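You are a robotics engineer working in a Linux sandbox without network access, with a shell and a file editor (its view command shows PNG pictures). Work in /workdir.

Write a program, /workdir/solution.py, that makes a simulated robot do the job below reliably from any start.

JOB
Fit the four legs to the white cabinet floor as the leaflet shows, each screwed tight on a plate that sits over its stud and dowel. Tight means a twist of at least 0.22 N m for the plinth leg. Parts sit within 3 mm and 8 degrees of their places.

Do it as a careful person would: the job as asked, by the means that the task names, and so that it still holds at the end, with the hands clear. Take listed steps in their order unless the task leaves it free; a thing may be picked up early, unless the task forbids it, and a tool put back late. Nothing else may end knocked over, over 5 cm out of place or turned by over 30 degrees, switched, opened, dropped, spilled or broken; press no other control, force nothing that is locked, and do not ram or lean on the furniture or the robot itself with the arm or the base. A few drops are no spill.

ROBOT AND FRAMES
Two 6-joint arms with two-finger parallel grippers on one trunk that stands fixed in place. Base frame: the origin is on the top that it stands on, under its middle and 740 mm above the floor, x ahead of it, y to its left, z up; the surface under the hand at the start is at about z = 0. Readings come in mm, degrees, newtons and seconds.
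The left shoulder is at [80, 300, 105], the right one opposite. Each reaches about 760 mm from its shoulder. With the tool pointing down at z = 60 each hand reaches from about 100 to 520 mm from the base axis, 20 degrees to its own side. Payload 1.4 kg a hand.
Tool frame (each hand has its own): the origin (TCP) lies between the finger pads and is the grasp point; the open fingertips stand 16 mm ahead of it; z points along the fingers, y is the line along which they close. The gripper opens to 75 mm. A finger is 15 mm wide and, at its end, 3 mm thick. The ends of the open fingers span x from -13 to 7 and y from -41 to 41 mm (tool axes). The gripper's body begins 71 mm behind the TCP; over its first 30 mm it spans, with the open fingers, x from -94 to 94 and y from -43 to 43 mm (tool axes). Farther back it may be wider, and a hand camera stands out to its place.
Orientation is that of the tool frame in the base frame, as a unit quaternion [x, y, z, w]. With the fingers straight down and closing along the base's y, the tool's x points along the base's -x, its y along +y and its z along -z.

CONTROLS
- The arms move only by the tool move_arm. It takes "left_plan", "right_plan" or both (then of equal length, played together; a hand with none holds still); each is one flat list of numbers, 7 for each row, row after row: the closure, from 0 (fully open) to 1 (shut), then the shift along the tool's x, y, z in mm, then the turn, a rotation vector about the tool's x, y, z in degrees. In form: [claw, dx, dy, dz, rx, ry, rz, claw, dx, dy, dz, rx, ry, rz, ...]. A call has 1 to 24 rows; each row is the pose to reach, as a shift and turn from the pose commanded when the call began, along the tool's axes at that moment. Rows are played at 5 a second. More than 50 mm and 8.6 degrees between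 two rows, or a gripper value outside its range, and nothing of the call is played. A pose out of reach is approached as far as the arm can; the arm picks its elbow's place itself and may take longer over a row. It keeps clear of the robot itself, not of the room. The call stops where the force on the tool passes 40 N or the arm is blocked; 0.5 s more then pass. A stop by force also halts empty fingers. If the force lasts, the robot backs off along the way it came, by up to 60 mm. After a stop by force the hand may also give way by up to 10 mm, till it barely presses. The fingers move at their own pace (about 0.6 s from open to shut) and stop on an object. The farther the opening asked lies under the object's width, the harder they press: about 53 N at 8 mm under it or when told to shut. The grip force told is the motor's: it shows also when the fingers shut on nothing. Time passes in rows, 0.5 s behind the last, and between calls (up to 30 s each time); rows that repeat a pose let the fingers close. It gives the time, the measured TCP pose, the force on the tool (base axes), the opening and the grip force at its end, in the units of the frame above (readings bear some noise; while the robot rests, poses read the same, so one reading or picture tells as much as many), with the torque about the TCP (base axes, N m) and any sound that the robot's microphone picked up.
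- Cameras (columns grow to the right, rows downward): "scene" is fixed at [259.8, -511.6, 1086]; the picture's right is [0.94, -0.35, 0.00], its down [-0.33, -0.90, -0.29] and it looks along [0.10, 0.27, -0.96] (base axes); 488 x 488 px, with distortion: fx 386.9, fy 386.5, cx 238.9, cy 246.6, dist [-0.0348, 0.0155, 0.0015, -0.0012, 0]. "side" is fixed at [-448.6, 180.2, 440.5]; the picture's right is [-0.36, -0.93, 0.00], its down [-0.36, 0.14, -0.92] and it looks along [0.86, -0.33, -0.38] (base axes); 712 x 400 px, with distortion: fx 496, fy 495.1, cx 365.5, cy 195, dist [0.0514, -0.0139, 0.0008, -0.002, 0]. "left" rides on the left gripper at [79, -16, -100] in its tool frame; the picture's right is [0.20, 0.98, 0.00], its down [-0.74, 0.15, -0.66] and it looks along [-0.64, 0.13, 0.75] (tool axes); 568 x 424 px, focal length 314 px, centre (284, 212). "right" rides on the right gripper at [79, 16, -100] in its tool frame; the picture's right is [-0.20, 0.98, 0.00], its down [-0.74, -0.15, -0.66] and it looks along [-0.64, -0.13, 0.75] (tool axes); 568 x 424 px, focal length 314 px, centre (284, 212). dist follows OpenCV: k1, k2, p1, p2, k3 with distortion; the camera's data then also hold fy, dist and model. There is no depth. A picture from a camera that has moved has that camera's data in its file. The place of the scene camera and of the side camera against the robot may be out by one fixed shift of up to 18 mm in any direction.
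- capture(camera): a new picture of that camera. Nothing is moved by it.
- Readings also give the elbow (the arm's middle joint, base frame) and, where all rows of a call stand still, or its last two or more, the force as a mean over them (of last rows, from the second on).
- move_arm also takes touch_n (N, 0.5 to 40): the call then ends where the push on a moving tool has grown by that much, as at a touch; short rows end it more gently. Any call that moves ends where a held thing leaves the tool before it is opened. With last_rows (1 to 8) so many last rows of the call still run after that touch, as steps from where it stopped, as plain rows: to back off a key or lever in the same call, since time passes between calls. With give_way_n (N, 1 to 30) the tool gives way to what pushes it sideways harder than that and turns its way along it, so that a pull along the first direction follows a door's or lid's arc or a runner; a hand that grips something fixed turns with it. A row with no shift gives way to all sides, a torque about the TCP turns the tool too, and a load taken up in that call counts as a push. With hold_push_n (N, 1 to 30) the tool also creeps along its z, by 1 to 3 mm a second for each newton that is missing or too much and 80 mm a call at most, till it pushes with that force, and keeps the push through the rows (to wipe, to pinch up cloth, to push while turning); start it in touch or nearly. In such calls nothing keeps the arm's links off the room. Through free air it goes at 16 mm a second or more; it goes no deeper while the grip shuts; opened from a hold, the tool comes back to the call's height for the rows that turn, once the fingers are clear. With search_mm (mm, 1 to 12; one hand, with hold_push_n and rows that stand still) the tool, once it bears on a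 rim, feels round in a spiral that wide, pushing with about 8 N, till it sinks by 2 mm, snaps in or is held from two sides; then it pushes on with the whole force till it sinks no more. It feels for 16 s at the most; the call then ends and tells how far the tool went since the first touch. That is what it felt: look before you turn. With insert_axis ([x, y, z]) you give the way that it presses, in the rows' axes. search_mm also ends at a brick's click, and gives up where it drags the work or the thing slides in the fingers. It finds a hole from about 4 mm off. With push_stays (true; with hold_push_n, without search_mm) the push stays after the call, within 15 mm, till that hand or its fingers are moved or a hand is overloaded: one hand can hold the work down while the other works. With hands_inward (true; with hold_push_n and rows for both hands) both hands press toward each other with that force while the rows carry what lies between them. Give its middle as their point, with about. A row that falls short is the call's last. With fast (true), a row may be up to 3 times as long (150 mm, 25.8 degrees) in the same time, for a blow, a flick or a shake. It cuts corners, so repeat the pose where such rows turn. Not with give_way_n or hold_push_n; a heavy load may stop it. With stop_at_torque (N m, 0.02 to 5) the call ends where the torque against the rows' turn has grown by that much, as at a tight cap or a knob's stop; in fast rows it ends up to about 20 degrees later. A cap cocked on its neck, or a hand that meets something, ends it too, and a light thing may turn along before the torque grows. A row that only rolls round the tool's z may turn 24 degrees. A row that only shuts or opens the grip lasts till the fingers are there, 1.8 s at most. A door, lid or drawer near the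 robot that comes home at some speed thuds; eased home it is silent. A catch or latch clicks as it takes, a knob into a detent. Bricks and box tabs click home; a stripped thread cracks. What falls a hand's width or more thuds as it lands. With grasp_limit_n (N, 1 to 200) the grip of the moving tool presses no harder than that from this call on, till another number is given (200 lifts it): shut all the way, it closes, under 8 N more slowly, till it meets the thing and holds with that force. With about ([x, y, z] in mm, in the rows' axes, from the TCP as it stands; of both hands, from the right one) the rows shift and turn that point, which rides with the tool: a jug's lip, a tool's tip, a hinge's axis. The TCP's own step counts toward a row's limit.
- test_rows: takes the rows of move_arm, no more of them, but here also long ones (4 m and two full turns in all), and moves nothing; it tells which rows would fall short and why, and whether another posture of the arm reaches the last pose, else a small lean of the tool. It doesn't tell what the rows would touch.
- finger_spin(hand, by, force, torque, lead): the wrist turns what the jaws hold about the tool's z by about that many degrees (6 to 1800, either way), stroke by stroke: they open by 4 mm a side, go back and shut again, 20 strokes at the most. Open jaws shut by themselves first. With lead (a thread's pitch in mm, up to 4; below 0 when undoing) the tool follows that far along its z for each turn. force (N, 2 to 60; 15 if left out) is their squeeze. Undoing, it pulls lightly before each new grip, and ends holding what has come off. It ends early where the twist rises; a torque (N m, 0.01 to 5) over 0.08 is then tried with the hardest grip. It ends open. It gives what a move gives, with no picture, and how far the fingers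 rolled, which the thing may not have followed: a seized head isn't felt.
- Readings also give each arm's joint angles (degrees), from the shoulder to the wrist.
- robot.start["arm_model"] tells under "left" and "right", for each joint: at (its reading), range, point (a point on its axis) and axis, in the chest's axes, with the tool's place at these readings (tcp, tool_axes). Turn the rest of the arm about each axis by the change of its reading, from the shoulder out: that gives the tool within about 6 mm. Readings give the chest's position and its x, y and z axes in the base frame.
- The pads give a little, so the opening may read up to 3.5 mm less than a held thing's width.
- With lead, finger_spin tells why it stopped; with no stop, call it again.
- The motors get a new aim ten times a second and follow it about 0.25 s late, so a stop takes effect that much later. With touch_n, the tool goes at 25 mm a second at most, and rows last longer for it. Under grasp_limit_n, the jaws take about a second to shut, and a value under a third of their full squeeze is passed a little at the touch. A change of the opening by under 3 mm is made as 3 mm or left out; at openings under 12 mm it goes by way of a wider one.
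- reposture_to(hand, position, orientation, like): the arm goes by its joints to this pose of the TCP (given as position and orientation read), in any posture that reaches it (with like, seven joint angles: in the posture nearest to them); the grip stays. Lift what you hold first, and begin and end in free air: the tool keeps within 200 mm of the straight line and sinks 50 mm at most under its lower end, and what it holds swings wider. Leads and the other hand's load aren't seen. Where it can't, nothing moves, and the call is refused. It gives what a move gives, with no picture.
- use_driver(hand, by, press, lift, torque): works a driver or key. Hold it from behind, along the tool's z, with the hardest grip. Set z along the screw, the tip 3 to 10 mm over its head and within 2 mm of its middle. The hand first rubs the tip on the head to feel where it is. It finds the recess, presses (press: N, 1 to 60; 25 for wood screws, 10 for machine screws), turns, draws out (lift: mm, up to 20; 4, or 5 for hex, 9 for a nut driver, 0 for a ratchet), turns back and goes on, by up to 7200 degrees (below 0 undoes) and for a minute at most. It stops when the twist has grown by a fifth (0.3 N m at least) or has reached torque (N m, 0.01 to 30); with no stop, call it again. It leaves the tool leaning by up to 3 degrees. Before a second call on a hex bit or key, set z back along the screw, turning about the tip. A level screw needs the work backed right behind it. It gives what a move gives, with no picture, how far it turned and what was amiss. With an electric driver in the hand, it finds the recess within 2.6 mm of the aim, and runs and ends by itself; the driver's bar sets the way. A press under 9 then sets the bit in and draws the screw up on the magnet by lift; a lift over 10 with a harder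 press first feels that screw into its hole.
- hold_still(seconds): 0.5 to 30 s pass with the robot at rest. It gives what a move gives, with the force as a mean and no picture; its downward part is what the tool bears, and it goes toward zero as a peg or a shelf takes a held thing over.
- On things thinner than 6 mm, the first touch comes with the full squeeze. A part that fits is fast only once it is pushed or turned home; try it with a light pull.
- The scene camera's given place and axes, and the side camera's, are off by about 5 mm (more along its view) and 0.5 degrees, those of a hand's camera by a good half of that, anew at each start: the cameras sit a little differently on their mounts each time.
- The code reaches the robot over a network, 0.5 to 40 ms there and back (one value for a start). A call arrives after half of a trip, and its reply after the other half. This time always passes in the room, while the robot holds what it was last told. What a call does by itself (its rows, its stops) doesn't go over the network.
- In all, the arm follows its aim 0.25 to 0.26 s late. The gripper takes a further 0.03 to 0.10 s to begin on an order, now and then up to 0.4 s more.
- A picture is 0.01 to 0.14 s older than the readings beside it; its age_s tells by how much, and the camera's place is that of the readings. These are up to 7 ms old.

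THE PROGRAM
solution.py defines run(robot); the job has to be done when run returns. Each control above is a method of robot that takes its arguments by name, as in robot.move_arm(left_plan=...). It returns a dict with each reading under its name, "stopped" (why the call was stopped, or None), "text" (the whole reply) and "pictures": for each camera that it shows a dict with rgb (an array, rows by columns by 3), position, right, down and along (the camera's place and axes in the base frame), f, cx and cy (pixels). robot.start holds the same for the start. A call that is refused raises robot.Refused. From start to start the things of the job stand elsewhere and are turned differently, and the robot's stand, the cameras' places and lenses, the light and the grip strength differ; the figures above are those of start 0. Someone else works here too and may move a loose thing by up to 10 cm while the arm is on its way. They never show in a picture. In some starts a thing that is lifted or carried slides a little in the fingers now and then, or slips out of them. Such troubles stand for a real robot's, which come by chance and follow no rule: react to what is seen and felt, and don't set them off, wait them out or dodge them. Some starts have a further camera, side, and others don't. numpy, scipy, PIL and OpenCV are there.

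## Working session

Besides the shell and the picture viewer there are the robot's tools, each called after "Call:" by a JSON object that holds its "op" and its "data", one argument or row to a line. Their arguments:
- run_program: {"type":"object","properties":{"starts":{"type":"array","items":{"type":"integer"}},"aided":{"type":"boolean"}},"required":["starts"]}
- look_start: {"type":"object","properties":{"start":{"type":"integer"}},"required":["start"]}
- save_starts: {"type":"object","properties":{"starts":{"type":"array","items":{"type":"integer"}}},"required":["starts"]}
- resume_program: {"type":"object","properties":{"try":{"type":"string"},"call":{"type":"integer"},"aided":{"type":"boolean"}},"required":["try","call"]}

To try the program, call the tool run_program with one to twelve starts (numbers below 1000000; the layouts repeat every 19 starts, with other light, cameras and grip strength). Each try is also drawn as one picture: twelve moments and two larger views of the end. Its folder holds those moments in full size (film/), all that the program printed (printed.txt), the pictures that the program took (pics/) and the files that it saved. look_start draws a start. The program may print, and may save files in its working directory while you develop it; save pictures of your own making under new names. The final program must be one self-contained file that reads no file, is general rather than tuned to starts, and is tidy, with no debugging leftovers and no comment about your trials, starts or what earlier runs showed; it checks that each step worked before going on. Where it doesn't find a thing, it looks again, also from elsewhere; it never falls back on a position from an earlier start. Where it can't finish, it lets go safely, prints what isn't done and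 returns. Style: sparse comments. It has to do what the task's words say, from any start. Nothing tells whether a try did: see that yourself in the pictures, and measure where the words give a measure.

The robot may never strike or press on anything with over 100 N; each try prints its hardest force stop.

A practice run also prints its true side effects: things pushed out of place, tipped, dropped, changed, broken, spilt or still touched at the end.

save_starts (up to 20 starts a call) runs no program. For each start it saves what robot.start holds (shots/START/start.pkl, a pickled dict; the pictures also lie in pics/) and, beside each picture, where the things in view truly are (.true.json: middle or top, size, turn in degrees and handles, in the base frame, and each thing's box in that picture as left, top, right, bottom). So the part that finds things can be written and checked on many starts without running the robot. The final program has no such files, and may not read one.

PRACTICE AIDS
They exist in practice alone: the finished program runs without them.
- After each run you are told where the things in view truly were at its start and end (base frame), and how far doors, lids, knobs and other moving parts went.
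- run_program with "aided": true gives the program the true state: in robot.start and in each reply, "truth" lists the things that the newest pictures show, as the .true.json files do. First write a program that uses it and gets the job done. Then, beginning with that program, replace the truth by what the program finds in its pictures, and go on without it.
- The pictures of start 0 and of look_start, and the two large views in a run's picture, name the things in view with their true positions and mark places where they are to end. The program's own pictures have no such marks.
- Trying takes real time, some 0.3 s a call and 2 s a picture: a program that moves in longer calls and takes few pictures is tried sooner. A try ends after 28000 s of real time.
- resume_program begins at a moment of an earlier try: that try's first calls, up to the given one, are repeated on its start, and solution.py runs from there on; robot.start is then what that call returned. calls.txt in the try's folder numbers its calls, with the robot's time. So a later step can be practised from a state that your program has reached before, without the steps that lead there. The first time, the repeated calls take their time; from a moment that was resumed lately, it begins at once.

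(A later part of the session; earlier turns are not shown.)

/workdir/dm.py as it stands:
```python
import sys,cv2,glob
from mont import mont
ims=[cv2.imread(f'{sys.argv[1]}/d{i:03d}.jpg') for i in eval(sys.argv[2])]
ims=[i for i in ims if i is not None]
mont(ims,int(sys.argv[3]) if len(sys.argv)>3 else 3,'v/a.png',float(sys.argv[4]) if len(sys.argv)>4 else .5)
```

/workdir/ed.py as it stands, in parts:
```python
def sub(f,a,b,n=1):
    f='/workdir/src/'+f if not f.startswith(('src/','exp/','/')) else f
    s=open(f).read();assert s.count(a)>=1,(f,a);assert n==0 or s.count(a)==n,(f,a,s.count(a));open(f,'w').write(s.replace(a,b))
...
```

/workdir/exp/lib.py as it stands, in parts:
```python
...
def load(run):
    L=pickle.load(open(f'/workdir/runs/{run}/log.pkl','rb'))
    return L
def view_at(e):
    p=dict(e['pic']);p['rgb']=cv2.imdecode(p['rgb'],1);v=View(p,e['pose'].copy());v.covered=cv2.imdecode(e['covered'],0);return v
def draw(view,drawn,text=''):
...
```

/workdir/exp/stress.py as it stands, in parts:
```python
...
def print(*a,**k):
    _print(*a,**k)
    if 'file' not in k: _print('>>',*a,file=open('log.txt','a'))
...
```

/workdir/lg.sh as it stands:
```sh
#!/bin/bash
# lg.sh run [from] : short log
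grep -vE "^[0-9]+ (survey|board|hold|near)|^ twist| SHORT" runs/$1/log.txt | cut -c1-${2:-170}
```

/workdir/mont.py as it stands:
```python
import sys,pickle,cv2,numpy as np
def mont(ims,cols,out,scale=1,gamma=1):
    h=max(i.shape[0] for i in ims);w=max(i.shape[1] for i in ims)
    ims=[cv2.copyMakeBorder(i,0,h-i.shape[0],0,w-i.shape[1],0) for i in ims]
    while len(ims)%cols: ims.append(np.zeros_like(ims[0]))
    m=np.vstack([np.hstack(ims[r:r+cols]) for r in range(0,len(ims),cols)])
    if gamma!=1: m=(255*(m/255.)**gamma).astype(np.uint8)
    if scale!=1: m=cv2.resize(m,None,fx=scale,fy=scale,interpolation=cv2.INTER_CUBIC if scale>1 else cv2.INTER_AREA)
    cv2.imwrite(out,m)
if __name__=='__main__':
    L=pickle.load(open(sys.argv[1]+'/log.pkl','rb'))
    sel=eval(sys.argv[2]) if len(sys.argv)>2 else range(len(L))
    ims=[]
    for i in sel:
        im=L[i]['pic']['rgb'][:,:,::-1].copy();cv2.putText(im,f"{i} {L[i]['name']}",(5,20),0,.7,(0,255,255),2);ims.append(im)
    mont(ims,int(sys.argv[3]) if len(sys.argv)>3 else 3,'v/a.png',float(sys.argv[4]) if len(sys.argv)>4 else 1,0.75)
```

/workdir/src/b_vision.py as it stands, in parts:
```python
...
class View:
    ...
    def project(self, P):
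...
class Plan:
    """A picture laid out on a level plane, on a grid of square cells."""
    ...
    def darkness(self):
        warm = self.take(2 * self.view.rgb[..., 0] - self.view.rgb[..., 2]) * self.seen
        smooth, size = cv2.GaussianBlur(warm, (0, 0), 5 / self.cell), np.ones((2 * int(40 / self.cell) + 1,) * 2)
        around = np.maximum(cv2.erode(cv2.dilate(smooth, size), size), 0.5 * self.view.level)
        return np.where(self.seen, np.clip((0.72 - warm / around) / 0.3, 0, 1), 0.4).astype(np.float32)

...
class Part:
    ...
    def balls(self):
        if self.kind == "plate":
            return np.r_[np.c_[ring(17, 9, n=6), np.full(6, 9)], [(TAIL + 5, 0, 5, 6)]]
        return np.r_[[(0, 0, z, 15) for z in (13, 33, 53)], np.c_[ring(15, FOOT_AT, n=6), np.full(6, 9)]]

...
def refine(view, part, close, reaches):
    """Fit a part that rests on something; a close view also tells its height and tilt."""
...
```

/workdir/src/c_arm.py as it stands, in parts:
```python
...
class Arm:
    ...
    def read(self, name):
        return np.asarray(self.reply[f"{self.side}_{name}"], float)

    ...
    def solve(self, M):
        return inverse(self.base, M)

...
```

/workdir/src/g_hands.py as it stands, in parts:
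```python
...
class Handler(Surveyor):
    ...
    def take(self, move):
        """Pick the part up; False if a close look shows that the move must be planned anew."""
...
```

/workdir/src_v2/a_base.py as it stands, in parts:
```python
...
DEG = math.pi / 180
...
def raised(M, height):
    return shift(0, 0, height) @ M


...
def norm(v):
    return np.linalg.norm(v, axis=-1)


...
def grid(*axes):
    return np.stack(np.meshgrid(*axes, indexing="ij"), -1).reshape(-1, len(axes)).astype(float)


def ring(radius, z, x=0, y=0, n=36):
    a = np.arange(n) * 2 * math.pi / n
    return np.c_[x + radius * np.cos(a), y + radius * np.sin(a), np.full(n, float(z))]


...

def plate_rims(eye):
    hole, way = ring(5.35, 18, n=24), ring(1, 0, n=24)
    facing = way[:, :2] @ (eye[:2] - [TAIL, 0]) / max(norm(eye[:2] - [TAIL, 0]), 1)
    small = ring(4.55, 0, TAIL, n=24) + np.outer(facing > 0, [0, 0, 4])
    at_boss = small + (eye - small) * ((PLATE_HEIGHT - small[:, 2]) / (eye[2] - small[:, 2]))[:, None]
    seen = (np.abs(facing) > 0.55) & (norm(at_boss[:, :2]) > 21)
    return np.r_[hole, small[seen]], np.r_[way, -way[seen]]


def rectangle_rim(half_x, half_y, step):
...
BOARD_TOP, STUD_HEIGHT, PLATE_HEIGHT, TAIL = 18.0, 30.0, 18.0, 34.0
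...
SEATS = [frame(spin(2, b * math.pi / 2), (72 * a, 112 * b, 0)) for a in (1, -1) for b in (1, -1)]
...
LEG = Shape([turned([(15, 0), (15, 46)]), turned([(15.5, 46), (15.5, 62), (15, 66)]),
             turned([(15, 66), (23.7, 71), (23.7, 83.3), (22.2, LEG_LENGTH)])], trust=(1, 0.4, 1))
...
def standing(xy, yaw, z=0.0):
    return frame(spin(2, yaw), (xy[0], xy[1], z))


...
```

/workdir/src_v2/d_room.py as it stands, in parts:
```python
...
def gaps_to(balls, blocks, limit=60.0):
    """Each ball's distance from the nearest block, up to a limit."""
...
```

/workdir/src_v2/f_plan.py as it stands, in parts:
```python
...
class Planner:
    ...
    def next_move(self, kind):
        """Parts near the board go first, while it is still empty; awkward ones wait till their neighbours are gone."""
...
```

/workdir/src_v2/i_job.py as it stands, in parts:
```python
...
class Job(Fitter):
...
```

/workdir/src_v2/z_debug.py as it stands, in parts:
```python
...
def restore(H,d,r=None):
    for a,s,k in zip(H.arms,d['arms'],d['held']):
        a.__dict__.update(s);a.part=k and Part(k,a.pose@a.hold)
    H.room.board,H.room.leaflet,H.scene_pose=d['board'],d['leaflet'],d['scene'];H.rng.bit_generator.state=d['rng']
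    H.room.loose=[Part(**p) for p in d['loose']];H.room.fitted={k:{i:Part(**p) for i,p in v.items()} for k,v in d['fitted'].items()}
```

View /workdir/v/a.png

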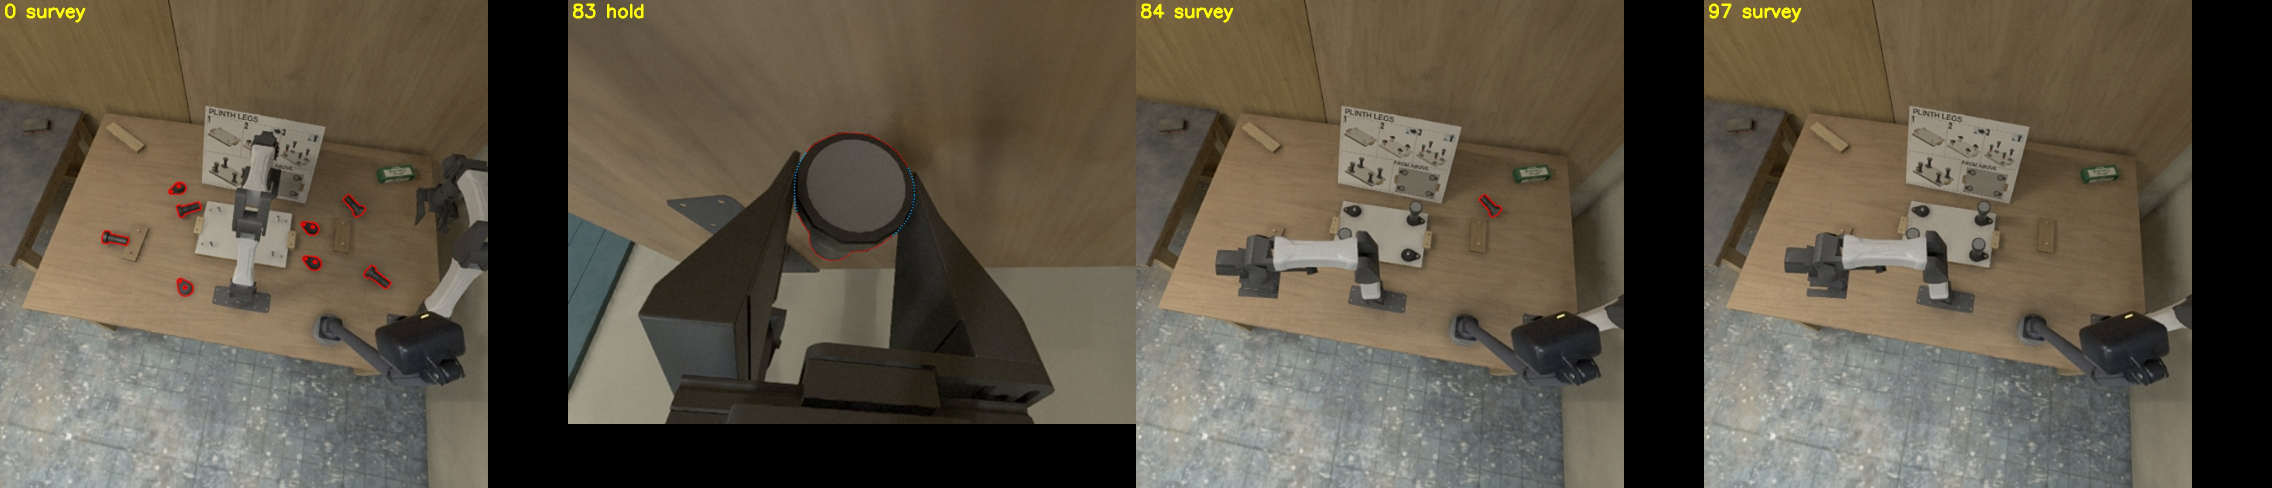

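```bash
cd /workdir && grep -B14 -A14 "did not go down to its thread" runs/026_start14/log.txt | cut -c1-170; echo ------; grep -B10 -A10 "something is under" runs/026_start4/log.txt | cut -c1-170; cat exp/t_plan.py; cat exp/lib.py
```

```text
 stud right 5 [-1.25 -0.25] [-0.97 -1.76] 4.48 [ 1.  -0.8 17.2]
251 hold right 0.92 0.69 [ 0.33 -0.33  0.6 ] [0.83 0.74 0.01] 47.30
 stud right 6 [-1.25  0.  ] [-0.22  1.7 ] -3.41 [ 3.6 -3.6 15.3]
 stud right 7 [-1.25  0.  ] [-2.18 -1.39] 3.90 [-0.3  0.5 12.9]
 stud right 8 [ 1.25 -0.25] [ 0.41 -0.96] 3.55 [-1.9  0.5 12.8]
252 hold right 0.91 0.71 [ 0.22 -0.55 -0.06] [0.77 0.66 0.01] 47.50
 stud right 9 [-1.25  0.  ] [0.75 1.39] -2.97 [ 2.  -2.2 13.6]
 stud right 10 [-1.25  0.  ] [-0.11  0.82] -3.36 [ 4.9 -1.5 16.7]
 stud right 11 [-1.5  0. ] [-5.46 -2.26] 4.13 [-0.1  0.5 14.5]
253 hold right 0.92 0.71 [ 0.54 -0.63 -0.22] [1.1  1.   0.02] 47.70
 stud right 12 [-1.5  0. ] [0.35 1.09] -3.39 [ 2.6 -2.9 13.9]
 stud right 13 [-1.5  0. ] [-0.43  0.91] -3.60 [ 4.5 -1.7 12.5]
254 hold right 0.87 0.71 [ 0.55 -0.63 -0.53] [0.99 0.98 0.02] 47.80
 thread right [-1.34 -0.79  8.85 -1.25  0.01 -0.02] [-0.93 -0.24  8.94]
>> Trying again: the leg did not go down to its thread.
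255 hold right 0.93 0.71 [-0.13 -0.02  0.07] [ 0.18 -0.11 -0.02] 47.80
256 hold right 0.83 0.73 [-1.19 -0.4   3.5 ] [-0.05 -0.18 -0.01] 47.80
 put right [ 0.96  1.56 -3.51  0.43 -0.03  0.16] [0.8 1.2 1.8]
257 survey  [('leg', 43.0, -371.0, np.float64(0.33)), ('plate', 45.0, -213.0, np.float64(0.3)), ('leg', 82.0, 53.0, 0.47)]
 MOVE left leg [82. 53. 20.] cost 7.2 tilt 61 h 77 seat None [ 248. -225.   18.] t 2315.90
 arrive left [-0.99 -0.21  1.68  0.05  0.02 -0.1 ]
258 locate left leg 0.89 0.81 [-6.67  0.94 -0.15] [ 0.06 17.42]
259 near left 0.89 0.85 [ 1.36 -0.44  1.3 ]
 grip left 47.10 [0.2  0.56 0.03 0.2  0.18 0.16] [-0.01  0.55  0.03  0.2   0.18  0.16] [0.  0.7 0.8]
260 hold left 0.91 0.66 [0.19 0.16 1.23] [ 0.07 -1.92 -0.12] 47.10
261 hold left 0.95 0.65 [ 0.42 -0.13 -1.11] [ 0.08  1.37 -0.13] 47.10
 put left [ 0.84 -4.78  0.56 -0.86 -0.3   0.06] [ 0.7 -2.1  0.5]
 MOVE right leg [ 249. -230.   60.] cost 4.2 tilt 0 h 77 seat 3 [ 177. -418.   36.] t 2351.00
 arrive right [-0.18 -0.17  0.76  0.38 -0.31  0.44]
------
 put right [ 0.74  2.21 -1.81  0.39 -0.33  0.09] [1.3 1.5 2.6]
 MOVE left leg [363. -11.  38.] cost 7.6 tilt 61 h 77 seat None [303.  19.  18.] t 974.80
 arrive left [ 0.1  -0.87  0.11 -0.02 -0.11 -0.15]
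116 locate left leg 0.91 0.91 [ 0.92  2.13 -1.55] [ 0.12 31.77]
117 near left 0.94 0.83 [-0.76 -0.82  0.57]
 grip left 47.10 [ 0.45  0.05  0.57  0.19 -0.23  0.11] [ 0.46 -0.33  0.66  0.19 -0.23  0.11] [ 0.3 -0.1  0.3]
118 hold left 0.95 0.67 [-0.27  0.52  0.88] [-0.26  0.45  0.48] 47.10
119 hold left 0.83 0.67 [-0.15 -0.01  0.24] [ 0.01  0.18 -0.02] 47.10
 STOP left stopped in row 2 (left hand): the arm was blocked (hand on something outside);  1012.70 [1.8 0.1 1.9] [ 0.42 -0.03 -0.04] q [-27.5   0.1 115.1  33.2  55.7  62.
 put left [ 45.61  -2.8   41.38  -1.8  -10.02   2.64] [0.9 1.3 3.3]
>> Trying again: something is under the leg.
120 hold left 0.93 0.67 [-0.26  0.07  0.24] [ 0.06 -0.16 -0.1 ] 47.10
121 hold left 0.95 0.67 [-0.16 -0.06  0.25] [-0.05  0.36  0.1 ] 47.10
 put left [ 1.29  0.6  -1.27  0.38 -0.24 -0.07] [-0.2 -2.5  2.8]
122 survey  [('leg', 364.0, -13.0, 1.0), ('leg', 256.0, -45.0, np.float64(0.76))]
 MOVE left leg [364. -13.  38.] cost 7.6 tilt 68 h 77 seat None [303.  19.  18.] t 1042.00
 arrive left [ 0.31 -0.45  3.91 -0.34 -0.21 -0.11]
123 locate left leg 0.96 0.82 [ 0.06 -0.57 -0.47] [ 0.16 31.07]
124 near left 0.95 0.79 [ 1.31  1.16 -0.01]
 grip left 47.10 [ 0.19 -0.09  0.96 -0.15 -0.13  0.16] [-0.22  0.61 -0.18  0.36  0.24  0.02] [-1.6  2.1  0.5]
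125 hold left 0.88 0.65 [-0.76  0.3   1.14] [-0.07  0.84  0.17] 47.10
exec(open('/workdir/exp/lib.py').read())
debug=lambda *a:None
class R: pass
def world(i):
    """the layout from its true places"""
    s=pickle.load(open(f'/workdir/shots/{i}/start.pkl','rb'));r=R();r.start=s
    S=Surveyor(r);v=S.scene_view(s['pictures']['scene']);assert S.find_board(v);S.survey(v)
    T=[t for t in json.load(open(f'/workdir/shots/{i}/pics/000_scene.true.json'))['things'] if t['name'] in('leg plate','plinth leg')]
    off=np.median([min((np.array(t['centre'][:2])-p.middle[:2] for t in T),key=norm) for p in S.room.loose if p.kind=='leg'] or [[0,0]],0)
    for a in S.arms: a.errors=a.errors.copy();a.errors[:2]=-off;a.calibrated=True
    seen=S.room.loose;S.room.loose=[]
    for t in T:
        kind=t['name'].split()[1];c=np.array(t['centre'][:2])-off
        near=[p for p in seen if p.kind==kind and norm(p.middle[:2]-c)<22]
        S.room.loose.append(near[0] if near else Part(kind,(standing if kind=='plate' else leg_lying)(c,np.random.uniform(0,7)),.5))
    return S
if __name__=='__main__':
  np.random.seed(0)
  for i in eval(sys.argv[1]):
    S=world(i);P=Planner(S.room);room=S.room;print('layout',i,len(room.loose),room.board[:2,3])
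    for kind in KINDS:
        out='';t=time.time();n=0
        while room.missing(kind) and n<16:
            m=P.next_move(kind);n+=1
            if m is None: out+=' NONE '+str([p.middle.round() for p in room.candidates(kind)]);break
            p=m.part
            if room.floor(p.middle[:2])==0: out+=('\n   ' if kind=='leg' else '')+f' d={norm(p.middle[:2]-m.arm.base[:2]):.0f}'
            out+=f' {m.arm.side[0]} c={m.cost:.1f} t={m.grip.tilt/DEG:.0f}'+(f' h{m.grip.height:.0f}/{m.grip.depth:.0f} yz={(p.pose@m.take)[2,1]:.1f}' if m.grip in SPARE_GRIPS else '')+'>'+(f'S{m.seat};' if m.seat is not None else ('up' if m.target[2,2]>.9 else 'lie'))
            p.pose=rested(kind,m.target)
            if m.seat is not None: room.fitted[kind][m.seat]=p;p.tight=True;room.loose.remove(p)
        print(' ',kind,out,'%.1fs'%((time.time()-t)/n),flush=True)
import sys,pickle,json,time,os,glob;sys.path.insert(0,'/workdir')
exec(''.join(open(f).read() for f in sorted(glob.glob('/workdir/src/[a-j]_*.py')))+open('/workdir/src/z_debug.py').read())
from mont import mont
def load(run):
    L=pickle.load(open(f'/workdir/runs/{run}/log.pkl','rb'))
    return L
def view_at(e):
    p=dict(e['pic']);p['rgb']=cv2.imdecode(p['rgb'],1);v=View(p,e['pose'].copy());v.covered=cv2.imdecode(e['covered'],0);return v
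def draw(view,drawn,text=''):
    im = view.picture["rgb"][:, :, ::-1].copy()
    im = cv2.resize((255 * (im / 255.0) ** 0.75).astype(np.uint8), None, fx=2, fy=2, interpolation=cv2.INTER_CUBIC)
    for shape, M in drawn:
        P = view.outline(shape, M)[0]
        if len(P):
            for u, s in zip(view.project(P), view.visible(P)):
                if np.abs(u).max() < 5000: cv2.circle(im, tuple(((u * 2 + 0.5) * 16).astype(int)), 20, (0, 0, 255) if s else (255, 160, 0), -1, cv2.LINE_AA, 4)
    cv2.putText(im, text, (8, 34), 0, 1.2, (0, 255, 255), 3);return im
```

```bash
cd /workdir && for r in runs/026_*; do echo $r $(grep -c "^ MEET" $r/log.txt) MEET $(grep -c "^ STOP.*force" $r/log.txt) stops $(grep -c "^ stud" $r/log.txt) stud $(grep -c "^ felt" $r/log.txt) felt; done; grep -h "^ felt" runs/026_*/log.txt | awk '{print $3}' | sort -n | tr '\n' ' '; echo; grep -h "^ stud" runs/026_*/log.txt | awk '{print $3}' | sort -n | uniq -c | tr '\n' ' '; python3 -c "import pyflakes" ; python3 -c "import pycodestyle"; python3 --version
```

```text
runs/026_start0 0 MEET 0 stops 18 stud 8 felt
runs/026_start1 24 MEET 0 stops 3 stud 3 felt
runs/026_start11 0 MEET 0 stops 17 stud 8 felt
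runs/026_start14 0 MEET 0 stops 29 stud 9 felt
runs/026_start18 0 MEET 0 stops 12 stud 8 felt
runs/026_start3 6 MEET 0 stops 13 stud 8 felt
runs/026_start4 5 MEET 0 stops 33 stud 8 felt
runs/026_start8 4 MEET 0 stops 10 stud 7 felt
-4.36 -2.84 -2.45 -2.33 -2.30 -2.21 -2.18 -2.14 -1.92 -1.73 -1.50 -1.50 -1.49 -1.43 -1.42 -1.35 -1.28 -0.98 -0.98 -0.97 -0.95 -0.70 -0.60 -0.59 -0.57 -0.48 -0.39 -0.35 -0.33 -0.27 -0.27 -0.13 -0.13 -0.12 -0.11 -0.08 -0.07 -0.05 -0.01 -0.01 0.02 0.05 0.06 0.11 0.17 0.23 0.48 0.49 0.52 0.61 0.75 0.80 0.83 0.84 0.85 1.18 1.43 1.43 2.37 
     59 0      25 1      12 2       7 3       5 4       5 5       4 6       4 7       3 8       3 9       3 10       2 11       2 12       1 13 Python 3.13.15Traceback (most recent call last):
  File "<string>", line 1, in <module>
    import pyflakes
ModuleNotFoundError: No module named 'pyflakes'
Traceback (most recent call last):
  File "<string>", line 1, in <module>
    import pycodestyle
ModuleNotFoundError: No module named 'pycodestyle'
```

```bash
cd /workdir && grep -B34 "did not go down to its thread" runs/026_start14/log.txt | head -22 | cut -c1-170; echo; grep -B1 -A8 "felt" runs/026_start4/log.txt | grep -E "felt|stud|thread|dowel" | cut -c1-130; python3 dm.py runs/026_start4 "[116,118,119,120]" 4 0.4
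```

```text
 grip right 46.40 [-0.64 -0.64 -0.22 -0.22 -0.22 -0.08] [-0.53 -0.43 -0.16 -0.03 -0.23 -0.35] [-1.4  3.3 -0.6]
242 hold right 0.87 0.60 [ 1.26  0.1  -1.23] [-0.44 -0.02  1.11] 46.40
243 hold right 0.93 0.58 [ 1.17  0.38 -1.14] [ 0.06 -0.82 -0.11] 46.40
 put right [ 5.17 -7.48 -0.28 -1.56 -1.23  0.48] [-4.  -4.2  6.5]
 MOVE right leg [ 252. -431.   60.] cost 4.2 tilt 0 h 77 seat 3 [ 177. -418.   36.] t 2164.20
 arrive right [0.21 0.81 0.71 0.22 0.31 0.19]
244 locate right leg 0.82 1.00 [ 2.87  4.41 -4.66] [ 1.   13.34]
245 near right 0.88 1.00 [-1.37 -0.27  6.43]
 grip right 47.10 [ 0.26  0.72 -0.66  0.04 -0.05 -0.03] [-0.07  0.78 -0.74 -0.21 -0.05 -0.13] [ 2.  -0.9  1.6]
246 hold right 0.89 0.71 [-1.18 -1.21  3.5 ] [ 0.59  0.26 -0.  ] 47.10
247 hold right 0.91 0.71 [ 0.12  0.09 -0.01] [-0.09  0.22  0.  ] 47.10
248 board right 0.99 0.50 [ 1.34 -1.03 -0.28 -1.   -0.02 -0.02]
 felt right -4.36 [-0.6  0.3 11.9]
249 hold right 0.92 0.69 [ 1.25  0.38 -3.72] [ 0.24 -0.14 -0.  ] 47.10
 stud right 0 [0. 0.] [-0.67  1.53] -3.24 [ 2.8  1.6 11.3]
 stud right 1 [ 0.   -0.25] [ 0.27 -2.44] 3.76 [-0.2  0.4 13.7]
 stud right 2 [ 0.   -0.25] [-0.03 -0.73] 3.79 [-0.8 -0.3 13.7]
250 hold right 0.90 0.68 [ 0.49 -0.71 -0.54] [ 1.19  0.24 -0.01] 47.20
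 stud right 3 [0.5 0.5] [0.4  0.89] 3.85 [ 1.9  0.7 17.5]
 stud right 4 [-1.  0.] [-0.18  1.1 ] -2.32 [ 5.  -2.7 12.7]
 stud right 5 [-1.25 -0.25] [-0.97 -1.76] 4.48 [ 1.  -0.8 17.2]
251 hold right 0.92 0.69 [ 0.33 -0.33  0.6 ] [0.83 0.74 0.01] 47.30

 felt left -0.60 [ 1.8 -1.1  5.3]
 stud left 0 [0. 0.] [0.53 0.41] -6.68 [-0.2  0.  -0.1]
 dowel left 0.00 [ 0.72  0.46 -0.48 -0.27 -0.77 -0.12] [-3.  -0.9  8.8] [ 0.15 -0.79 -0.55]
 felt left -0.05 [ 0.7 -2.8 12.1]
 stud left 0 [0. 0.] [-0.9  -1.43] -6.86 [0.1 0.7 0.7]
 dowel left 0.00 [-0.37 -1.29  0.21  0.35 -0.62  0.02] [ 0.8 -3.  12.2] [1.27 0.45 0.23]
 felt left -0.57 [ 0.9 -2.7  3.7]
 stud left 0 [0. 0.] [-0.52 -0.31] -7.71 [ 0.5 -1.   0.5]
 dowel left 0.00 [-0.85 -1.08  0.56 -0.88  0.15  0.03] [ 0.9 -1.8  5.2] [ 1.21 -0.62  0.6 ]
 felt right -0.97 [1.6 0.5 4.2]
 stud right 0 [0. 0.] [0.71 0.56] -6.25 [-0.6  0.1  0.9]
 dowel right 0.00 [ 0.45  1.19 -0.05 -2.43 -0.93  0.28] [3.7 4.  9.1] [0.91 0.9  0.  ]
 felt left -0.35 [ 1.3 -0.2  7.7]
 stud left 0 [0. 0.] [ 2.   -1.94] 0.56 [ 1.7 -1.2  6.8]
 stud left 1 [0. 0.] [-1.65  0.13] -0.35 [ 0.6  0.4 11.4]
 stud left 2 [0.25 0.  ] [-1.46  1.  ] -0.15 [-0.2  1.4 12.5]
 stud left 3 [0.25 0.  ] [ 1.78 -0.62] 0.08 [ 0.9 -0.1 10.8]
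 stud left 4 [0. 0.] [-0.49 -0.25] -0.19 [ 2.1  0.2 12.9]
 stud left 5 [0.5 0.5] [1.22 0.27] 0.03 [ 1.1  0.2 11.5]
 felt left 2.37 [ 1.5 -0.2  6.4]
 stud left 0 [0. 0.] [ 2.4  -0.53] -0.34 [ 0.1 -0.3  5.5]
 stud left 1 [0. 0.] [-0.81  1.61] -0.59 [1.1 0.4 7.6]
 stud left 2 [0. 0.] [ 0.39 -0.56] -0.75 [ 1.1 -1.   9. ]
 stud left 3 [-0.5  0. ] [-1.22 -0.45] -0.58 [ 1.8 -0.5  7.9]
 stud left 4 [0.5  0.75] [-2.15  0.99] -0.60 [ 0.5 -1.1  7.6]
 stud left 5 [0.5  0.75] [ 0.94 -0.51] -0.55 [1.5 0.3 7.4]
 felt right -0.33 [0.8 2.5 7.4]
 stud right 0 [0. 0.] [1.55 2.44] -0.02 [ 1.1  1.7 10.8]
 stud right 1 [0. 0.] [-1.06 -1.52] -0.44 [ 1.2  1.8 10.4]
 stud right 2 [0. 0.] [ 0.45 -2.13] -7.55 [2.2 3.4 3.2]
 thread right [ 0.94  0.37  4.29  1.51 -0.26 -0.05] [1.02 0.92 4.19]
 felt right 0.17 [2.8 2.3 5.9]
 stud right 0 [0. 0.] [0.84 0.2 ] 0.09 [1.4 0.4 7.3]
 stud right 1 [-0.5  0. ] [-0.99 -1.45] -6.80 [6.4 3.7 3.5]
 thread right [-0.63  0.3   4.92  0.69 -0.38 -0.32] [ 1.46 -0.72  4.69]
```

View /workdir/v/a.png

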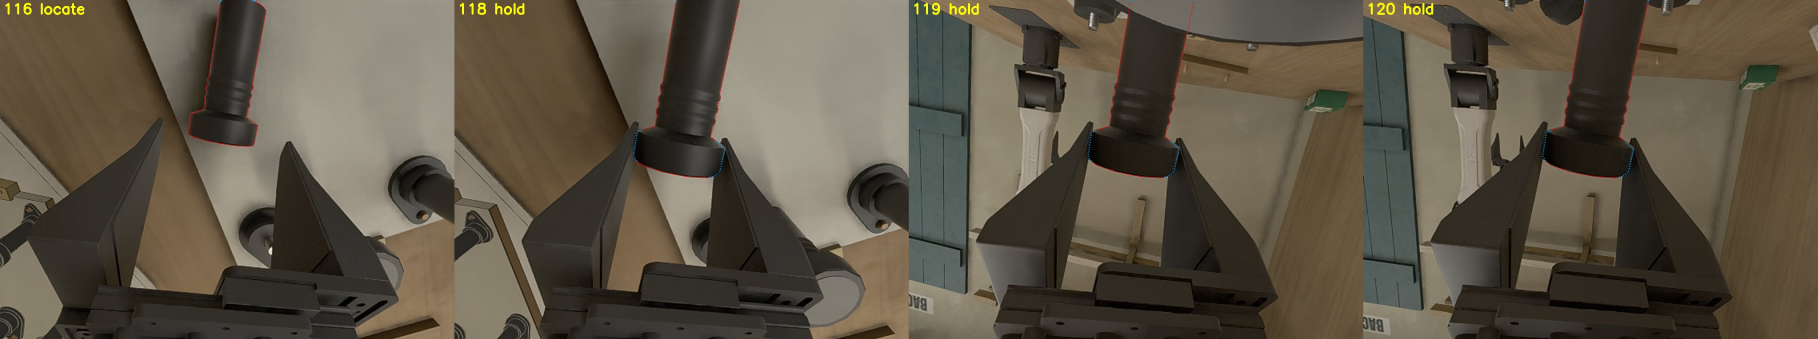

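```bash
cd /workdir && ./lg.sh 026_start4 150 | sed -n '/felt left -0.35/,/MOVE left leg \[363/p' | grep -v "^ stud\|arrive" | head -40; cat > exp/t_put.py <<'E'
exec(open('/workdir/exp/lib.py').read())
debug=lambda *a:None
class R: pass
def state(run,name,start):
    r=R();r.start=pickle.load(open(f'/workdir/shots/{start}/start.pkl','rb'));H=Job(r);restore(H,pickle.load(open(f'/workdir/runs/{run}/{name}.pkl','rb')));return H
if __name__=='__main__':
    H=state('026_start4','s0974',4);m=H.planner.next_move('leg');a=m.arm
    print(a.side,m.cost,m.grip.tilt/DEG,m.target[:3,3],[p.middle for p in H.room.fitted['leg'].values()])
    blocks=H.room.blocks(a,[m.part])
    for h in (0,6,14,20,28,38,50,60):
        q=a.solve(raised(m.target,h)@m.take);b=a.balls(q,48,False);g=gaps_to(b,blocks);print(h,g.min(),g.argmin(),len(g),b[g.argmin()])
E
python3 exp/t_put.py
```

```text
 felt left -0.35 [ 1.3 -0.2  7.7]
 thread left [ 0.3  -1.37  4.72 -0.34  0.45  0.7 ] [-0.76  1.19  4.72]
 stroke left 363.00 180.00 3.00
 STOP left stopped in row 3 (left hand): the torque grew by the amount asked;  786.90 [1.4 0.4 0.8] [-0.19 -0.01 -0.11] q [-34.6  -8.1 113.3  74.5   0
 tight left 1096.78 19.78 [-0.02  0.14  0.77] 794.00
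 tight left 1104.28 7.50 [0.42 0.39 0.77] 803.80
95 check left 0.88 1.00 [ 0.1   0.01  0.08 -0.15  0.44 -0.  ]
 MOVE left leg [305. 497.  20.] cost 7.6 tilt 61 h 77 seat None [303.  19.  18.] t 807.80
96 locate left leg 0.93 0.82 [-4.13  4.02 -1.39] [ 0.1  14.59]
 grip left 47.10 [-0.37  1.25  0.42  0.1  -0.12  0.37] [-0.39  0.96 -0.43 -0.04 -0.16 -0.09] [-0.6 -0.4  1.1]
 DROP left leg [357. 211.  74.] 0.90
>> Trying again: the leg slipped out of the left hand.
 MOVE left leg [203. 447.  23.] cost 11.2 tilt -97 h 77 seat None [206. -34.  33.] t 843.20
100 locate left leg 0.92 1.00 [ 1.23 -0.3  -0.21] [ 0.16 15.85]
 grip left 47.10 [-0.33 -0.02  0.9  -0.03  0.34  0.04] [-0.79  0.33  0.47 -0.07  0.07  0.06] [1.4 0.1 0.3]
 DROP left leg [341. 320.  77.] 0.11
>> Trying again: the leg slipped out of the left hand.
 MOVE left leg [256. 221.  20.] cost 9.7 tilt -68 h 77 seat None [304. 139.  18.] t 872.30
104 locate left leg 0.92 1.00 [-1.77  0.68  0.67] [ 0.15 14.64]
 grip left 47.30 [-0.35 -0.33 -0.34 -0.09  0.24 -0.11] [ 1.3  -2.18  1.19 -0.72 -0.71 -0.08] [-0.3  1.   2.6]
 put left [ 1.94 -3.54 -0.13 -2.29  0.14  0.38] [-0.1  1.8  6.6]
 MOVE left leg [304. 137.  60.] cost 4.6 tilt 8 h 77 seat 0 [376. 131.  36.] t 905.80
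108 locate left leg 0.89 1.00 [ 1.8  -0.62 -6.38] [ 1.   11.62]
 grip left 46.30 [ 0.38 -0.69 -0.38  0.06  0.23 -0.07] [ 0.68 -0.9   0.69 -0.08  0.16 -0.08] [ 0.2 -0.6 -0.1]
 STOP left stopped in row 7 (left hand): the held thing left the tool;  931.60 [ 0.6 -1.   0.8] [-0.01 -0.01 -0.03] q [-29.2   9.6  84.7  76.9  -3.8 -
>> Trying again: the leg slipped out of the left hand.
 MOVE right leg [ 517. -515.   20.] cost 10.6 tilt 110 h 77 seat None [342. -50.  33.] t 938.50
112 locate right leg 0.77 0.56 [-5.02 -7.81 -2.68] [ 0.08 14.01]
 grip right 47.30 [ 0.14 -0.22 -0.53 -0.03  0.25  0.11] [ 0.33 -0.52 -1.14 -0.14  0.23  0.09] [-2.7  1.2  0.9]
 put right [ 0.74  2.21 -1.81  0.39 -0.33  0.09] [1.3 1.5 2.6]
 MOVE left leg [363. -11.  38.] cost 7.6 tilt 61 h 77 seat None [303.  19.  18.] t 974.80
left 7.599865312613214 60.99999999999999 [303.06  19.07  18.  ] [array([231.77, 131.52,  78.5 ])]
0 -17.0 35 54 [345.08  67.72 176.24  17.  ]
6 -17.0 35 54 [345.08  67.72 182.24  17.  ]
14 -17.0 35 54 [345.08  67.72 190.24  17.  ]
20 -17.0 35 54 [345.08  67.72 196.24  17.  ]
28 -17.0 35 54 [345.08  67.72 204.24  17.  ]
38 -17.0 38 54 [349.6   84.58 182.76  17.  ]
50 -17.0 38 54 [349.6   84.58 194.76  17.  ]
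60 -17.0 38 54 [349.6   84.58 204.76  17.  ]
```

```bash
cd /workdir && sed -i 's/blocks=H.room.blocks(a,\[m.part\])/blocks=H.room.blocks(a,[m.part],False)/' exp/t_put.py && python3 exp/t_put.py; ./lg.sh 026_start4 250 | sed -n '/MOVE left leg \[304. 137/,/MOVE right leg \[ 517/p'; grep -B2 -A3 "arm was blocked" runs/026_start4/log.txt
```

```text
left 7.599865312613214 60.99999999999999 [303.06  19.07  18.  ] [array([231.77, 131.52,  78.5 ])]
0 35.1999 41 54 [322.29 160.4   72.82  19.  ]
6 37.200623 21 54 [280.3   77.09 132.23  13.  ]
14 39.571327 21 54 [280.3   77.09 140.23  13.  ]
20 42.04976 21 54 [280.3   77.09 146.23  13.  ]
28 46.14489 21 54 [280.3   77.09 154.23  13.  ]
38 52.020645 41 54 [322.29 160.4  110.82  19.  ]
50 52.043884 41 54 [322.29 160.4  122.82  19.  ]
60 52.997032 41 54 [322.29 160.4  132.82  19.  ]
 MOVE left leg [304. 137.  60.] cost 4.6 tilt 8 h 77 seat 0 [376. 131.  36.] t 905.80
 arrive left [ 1.93 -0.67  1.03 -0.2  -0.54  0.  ]
108 locate left leg 0.89 1.00 [ 1.8  -0.62 -6.38] [ 1.   11.62]
 grip left 46.30 [ 0.38 -0.69 -0.38  0.06  0.23 -0.07] [ 0.68 -0.9   0.69 -0.08  0.16 -0.08] [ 0.2 -0.6 -0.1]
 STOP left stopped in row 7 (left hand): the held thing left the tool;  931.60 [ 0.6 -1.   0.8] [-0.01 -0.01 -0.03] q [-29.2   9.6  84.7  76.9  -3.8 -32.8] [339. 128. 161.]
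>> Trying again: the leg slipped out of the left hand.
 MOVE right leg [ 517. -515.   20.] cost 10.6 tilt 110 h 77 seat None [342. -50.  33.] t 938.50
118 hold left 0.95 0.67 [-0.27  0.52  0.88] [-0.26  0.45  0.48] 47.10
119 hold left 0.83 0.67 [-0.15 -0.01  0.24] [ 0.01  0.18 -0.02] 47.10
 STOP left stopped in row 2 (left hand): the arm was blocked (hand on something outside);  1012.70 [1.8 0.1 1.9] [ 0.42 -0.03 -0.04] q [-27.5   0.1 115.1  33.2  55.7  62.6] [334.  26. 137.]
 put left [ 45.61  -2.8   41.38  -1.8  -10.02   2.64] [0.9 1.3 3.3]
>> Trying again: something is under the leg.
120 hold left 0.93 0.67 [-0.26  0.07  0.24] [ 0.06 -0.16 -0.1 ] 47.10
```

```bash
cd /workdir && grep -E "^(10[5-9]|11[0-9]|12[0-9]|13[0-9]) survey" runs/026_start4/log.txt; ./lg.sh 026_start4 150 | sed -n '/something is under/,$p' | grep -E "MOVE|>>|locate"; python3 - <<'E'
import cv2,numpy as np
ims=[cv2.imread(f'/workdir/runs/026_start4/d{i:03d}.jpg') for i in (111,122)]
cv2.imwrite('/workdir/v/a.png',np.hstack(ims))
E
```

```text
111 survey  [('leg', 517.0, -515.0, np.float64(0.78))]
122 survey  [('leg', 364.0, -13.0, 1.0), ('leg', 256.0, -45.0, np.float64(0.76))]
>> Trying again: something is under the leg.
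 MOVE left leg [364. -13.  38.] cost 7.6 tilt 68 h 77 seat None [303.  19.  18.] t 1042.00
123 locate left leg 0.96 0.82 [ 0.06 -0.57 -0.47] [ 0.16 31.07]
 MOVE left leg [306.  16.  60.] cost 4.6 tilt 8 h 77 seat 0 [376. 131.  36.] t 1081.30
127 locate left leg 0.91 1.00 [ 0.05 -0.22 -0.32] [ 1.   17.68]
 MOVE right leg [256. -45.  38.] cost 9.7 tilt -60 h 38 seat None [ 302. -101.   18.] t 1324.70
139 locate right leg 0.92 1.00 [-1.4   1.99  0.33] [ 0.13 32.93]
 MOVE right leg [304. -99.  60.] cost 4.7 tilt 8 h 77 seat 3 [230. -92.  36.] t 1371.10
143 locate right leg 0.88 1.00 [ 0.9  -6.42 -0.61] [ 1.   17.39]
 MOVE left leg [221. 533.  20.] cost 8.0 tilt 68 h 77 seat None [233. -20.  18.] t 1560.00
153 locate left leg 0.92 0.89 [-5.57  2.89  0.42] [ 0.15 14.49]
 MOVE right leg [236. -22.  60.] cost 5.0 tilt 16 h 77 seat 1 [374. -93.  36.] t 1601.20
157 locate right leg 0.96 1.00 [-1.9   1.51  0.41] [ 1.   18.41]
>> All four legs are tight on their plates.
```

View /workdir/v/a.png

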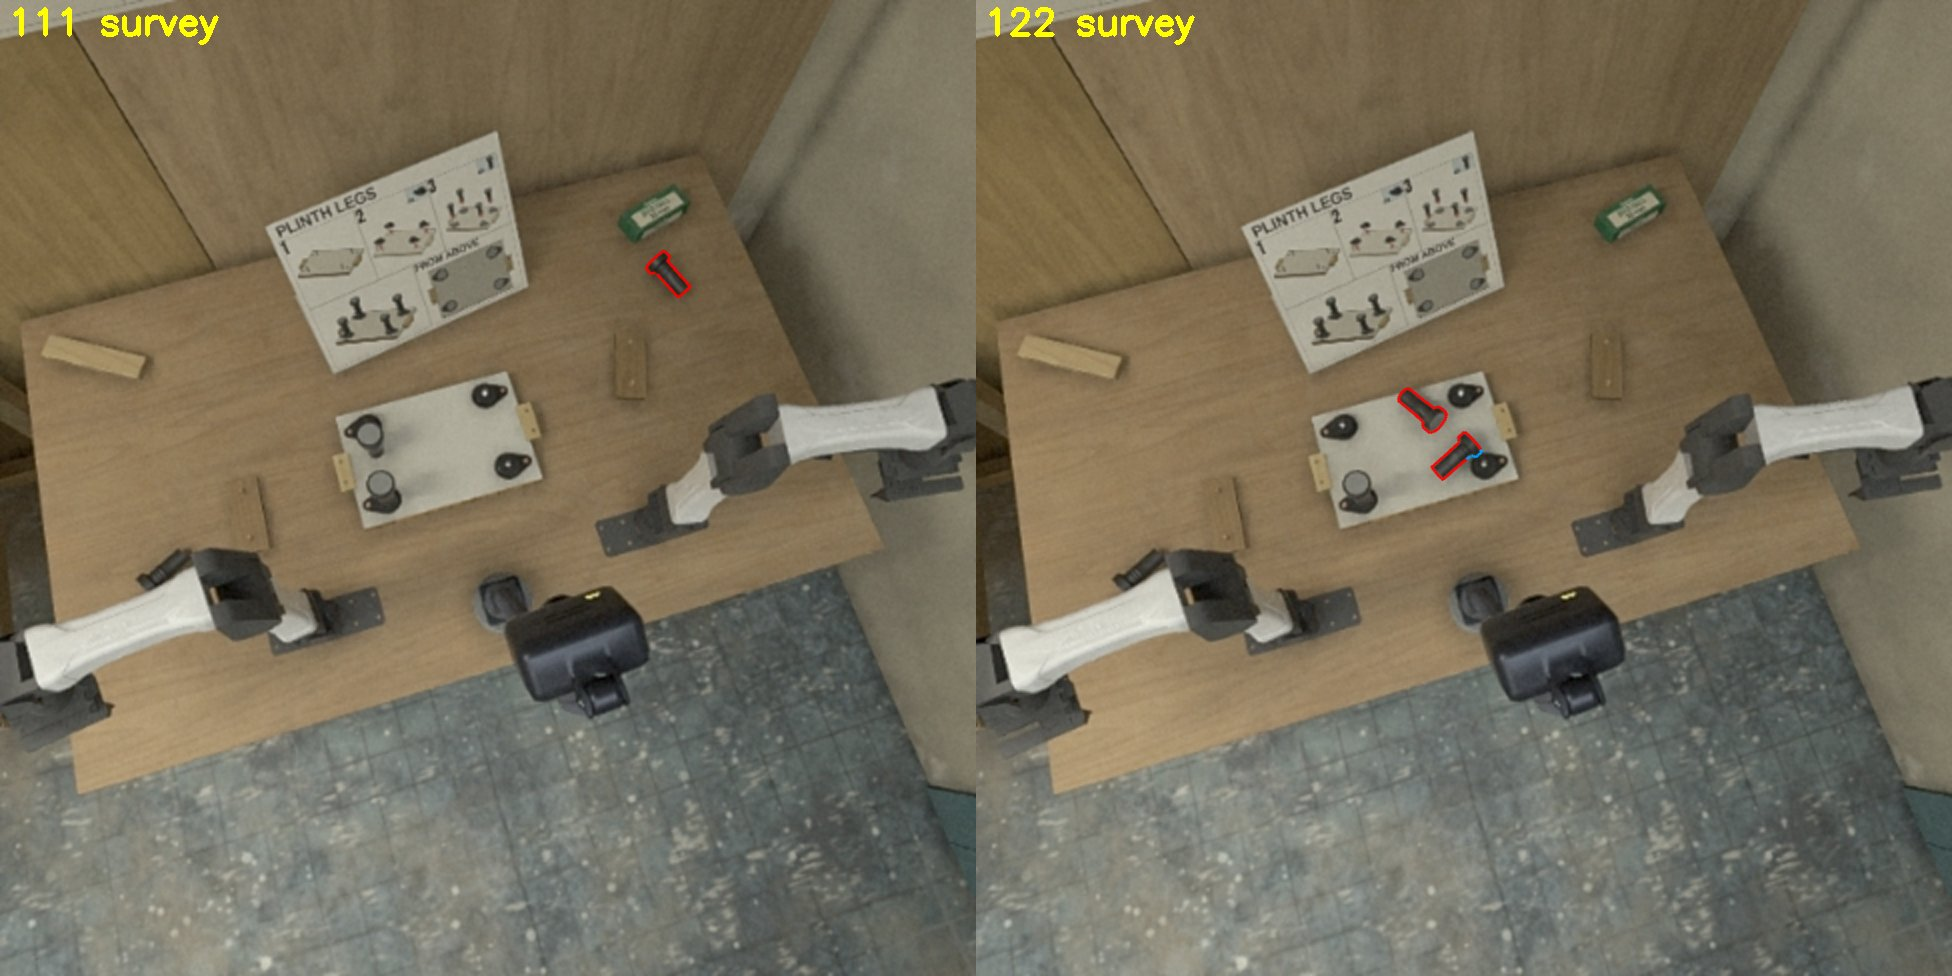

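```bash
cd /workdir && cat > exp/t_miss.py <<'E'
exec(open('/workdir/exp/t_put.py').read().split("if __name__")[0])
H=state('026_start4','s0938',4);L=load('026_start4');v=view_at(L[111]);room=H.room
seat=room.board@SEATS[0];c=seat[:2,3];print(c)
plan=Plan(v,c-150,c+150,14,3);dark=plan.darkness();blob=cv2.GaussianBlur(dark,(0,0),3)-cv2.GaussianBlur(dark,(0,0),12)
rgb=np.dstack([plan.take(v.rgb[...,k].copy()) for k in (2,1,0)])
g=lambda x:np.dstack([np.clip(x,0,1)*255]*3)
im=np.hstack([rgb,g(dark),g(blob*2),g(plan.seen*1.)])
best=[]
for d in grid(np.arange(-60,61,10),np.arange(-60,61,10)):
    f=refine(v,Part('leg',standing(c+d,0,18)),False,(3,2,1.5));best.append((f.merit,f.match,f.seen,f.pose))
best.sort(key=lambda t:-t[0]);print([(round(b[1],2),round(b[2],2),b[3][:3,3]) for b in best[:4]])
d=draw(v,[(LEG,best[0][3])]);u=v.project(seat[:3,3][None])[0].astype(int)*2
cv2.imwrite('v/a.png',np.hstack([cv2.resize(im,None,fx=4,fy=4).astype(np.uint8),cv2.resize(d[u[1]-60:u[1]+60,u[0]-60:u[0]+60],(400,400),interpolation=cv2.INTER_CUBIC)]))
E
python3 exp/t_miss.py
```

```text
[375.77 130.61]
[(1.0, 0.43, array([330.02, 128.17,  18.01])), (1.0, 0.43, array([330.25, 128.17,  18.  ])), (1.0, 0.41, array([330.11, 128.05,  18.  ])), (1.0, 0.41, array([330.12, 128.19,  18.  ]))]
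```

View /workdir/v/a.png

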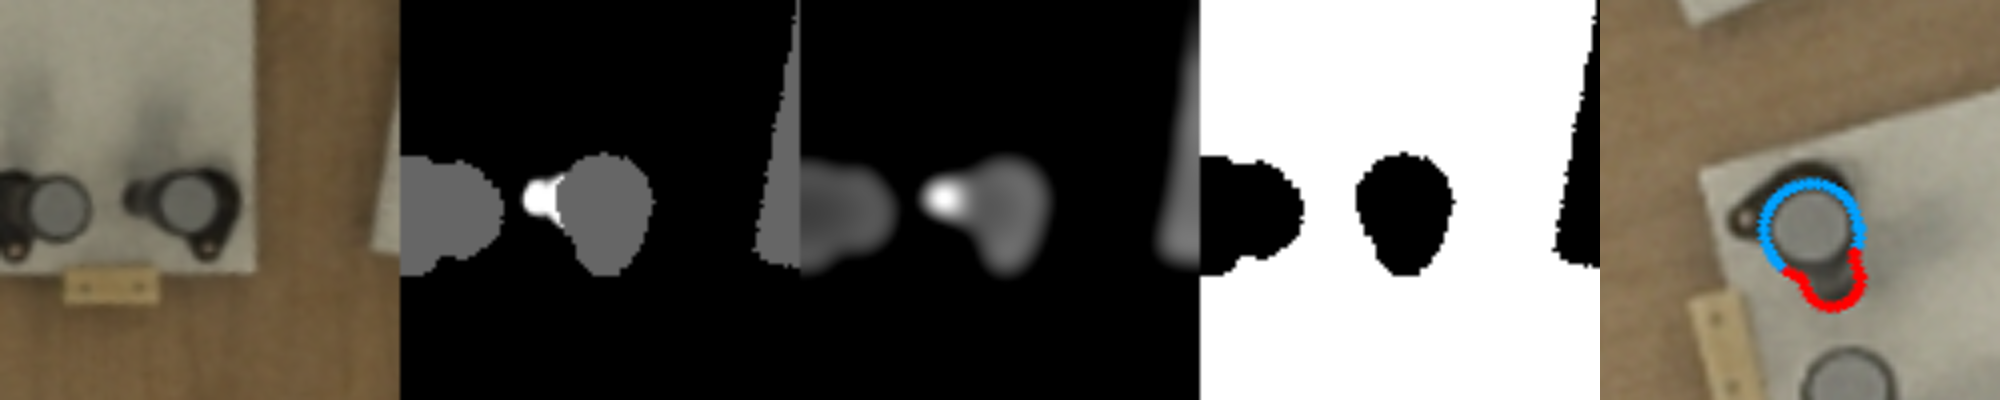

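```bash
cd /workdir && cp -r src src_v3 && cat ed.py && python3 - <<'E'
from ed import *
sub('a_base','''def plate_rims(eye):
    hole, way = ring(5.35, 18, n=24), ring(1, 0, n=24)
    facing = way[:, :2] @ (eye[:2] - [TAIL, 0]) / max(norm(eye[:2] - [TAIL, 0]), 1)
    small = ring(4.55, 0, TAIL, n=24) + np.outer(facing > 0, [0, 0, 4])
    at_boss = small + (eye - small) * ((PLATE_HEIGHT - small[:, 2]) / (eye[2] - small[:, 2]))[:, None]
    seen = (np.abs(facing) > 0.55) & (norm(at_boss[:, :2]) > 21)
''','''def plate_rims(eye):
    """The stud's hole, and what the eye sees through the dowel's hole."""
    above = eye[2] > 0
    hole, way = ring(5.35, PLATE_HEIGHT * above, n=24), ring(1, 0, n=24)
    facing = way[:, :2] @ (eye[:2] - [TAIL, 0]) / max(norm(eye[:2] - [TAIL, 0]), 1)
    small = ring(4.55, 0, TAIL, n=24) + np.outer((facing > 0) == above, [0, 0, 4])
    at_boss = small + (eye - small) * ((PLATE_HEIGHT - small[:, 2]) / (eye[2] - small[:, 2]))[:, None]
    seen = (np.abs(facing) > 0.55) & (norm(at_boss[:, :2]) > 21 * above)
''') if False else None
E
sed -n 1,20p ed.py; cat exp/t_loc2.py | head -30
```

```text
def sub(f,a,b,n=1):
    f='/workdir/src/'+f if not f.startswith(('src/','exp/','/')) else f
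    s=open(f).read();assert s.count(a)>=1,(f,a);assert n==0 or s.count(a)==n,(f,a,s.count(a));open(f,'w').write(s.replace(a,b))
def span(f,a,b,new):
    """replace from a up to (not including) b"""
    f='/workdir/src/'+f
    s=open(f).read();assert s.count(a)==1,(f,a,s.count(a));i=s.index(a);j=s.index(b,i+1) if b else len(s);open(f,'w').write(s[:i]+new+s[j:])
def sub(f,a,b,n=1):
    f='/workdir/src/'+f if not f.startswith(('src/','exp/','/')) else f
    s=open(f).read();assert s.count(a)>=1,(f,a);assert n==0 or s.count(a)==n,(f,a,s.count(a));open(f,'w').write(s.replace(a,b))
def span(f,a,b,new):
    """replace from a up to (not including) b"""
    f='/workdir/src/'+f
    s=open(f).read();assert s.count(a)==1,(f,a,s.count(a));i=s.index(a);j=s.index(b,i+1) if b else len(s);open(f,'w').write(s[:i]+new+s[j:])
exec(open('/workdir/exp/lib.py').read())
H=Handler.__new__(Handler);H.rng=np.random.default_rng(0);ims=[]
for run,i in (('023_start6',76),('023_start9',124),('024_start14',93),('024_start17',93),('024_start3',100)):
    e=load(run)[i];v=view_at(e);p=Part('leg',rested('leg',e['drawn'][0]))
    out=[]
    for k in range(4):
        t=time.time();f=H.fit_loose(v,p);out.append(round(f.match,2))
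    print(run,out,point(f.pose,p.core),p.middle,time.time()-t);ims.append(draw(v,[(LEG,f.pose)])[:620])
mont(ims,3,'/workdir/v/a.png',.4)
```

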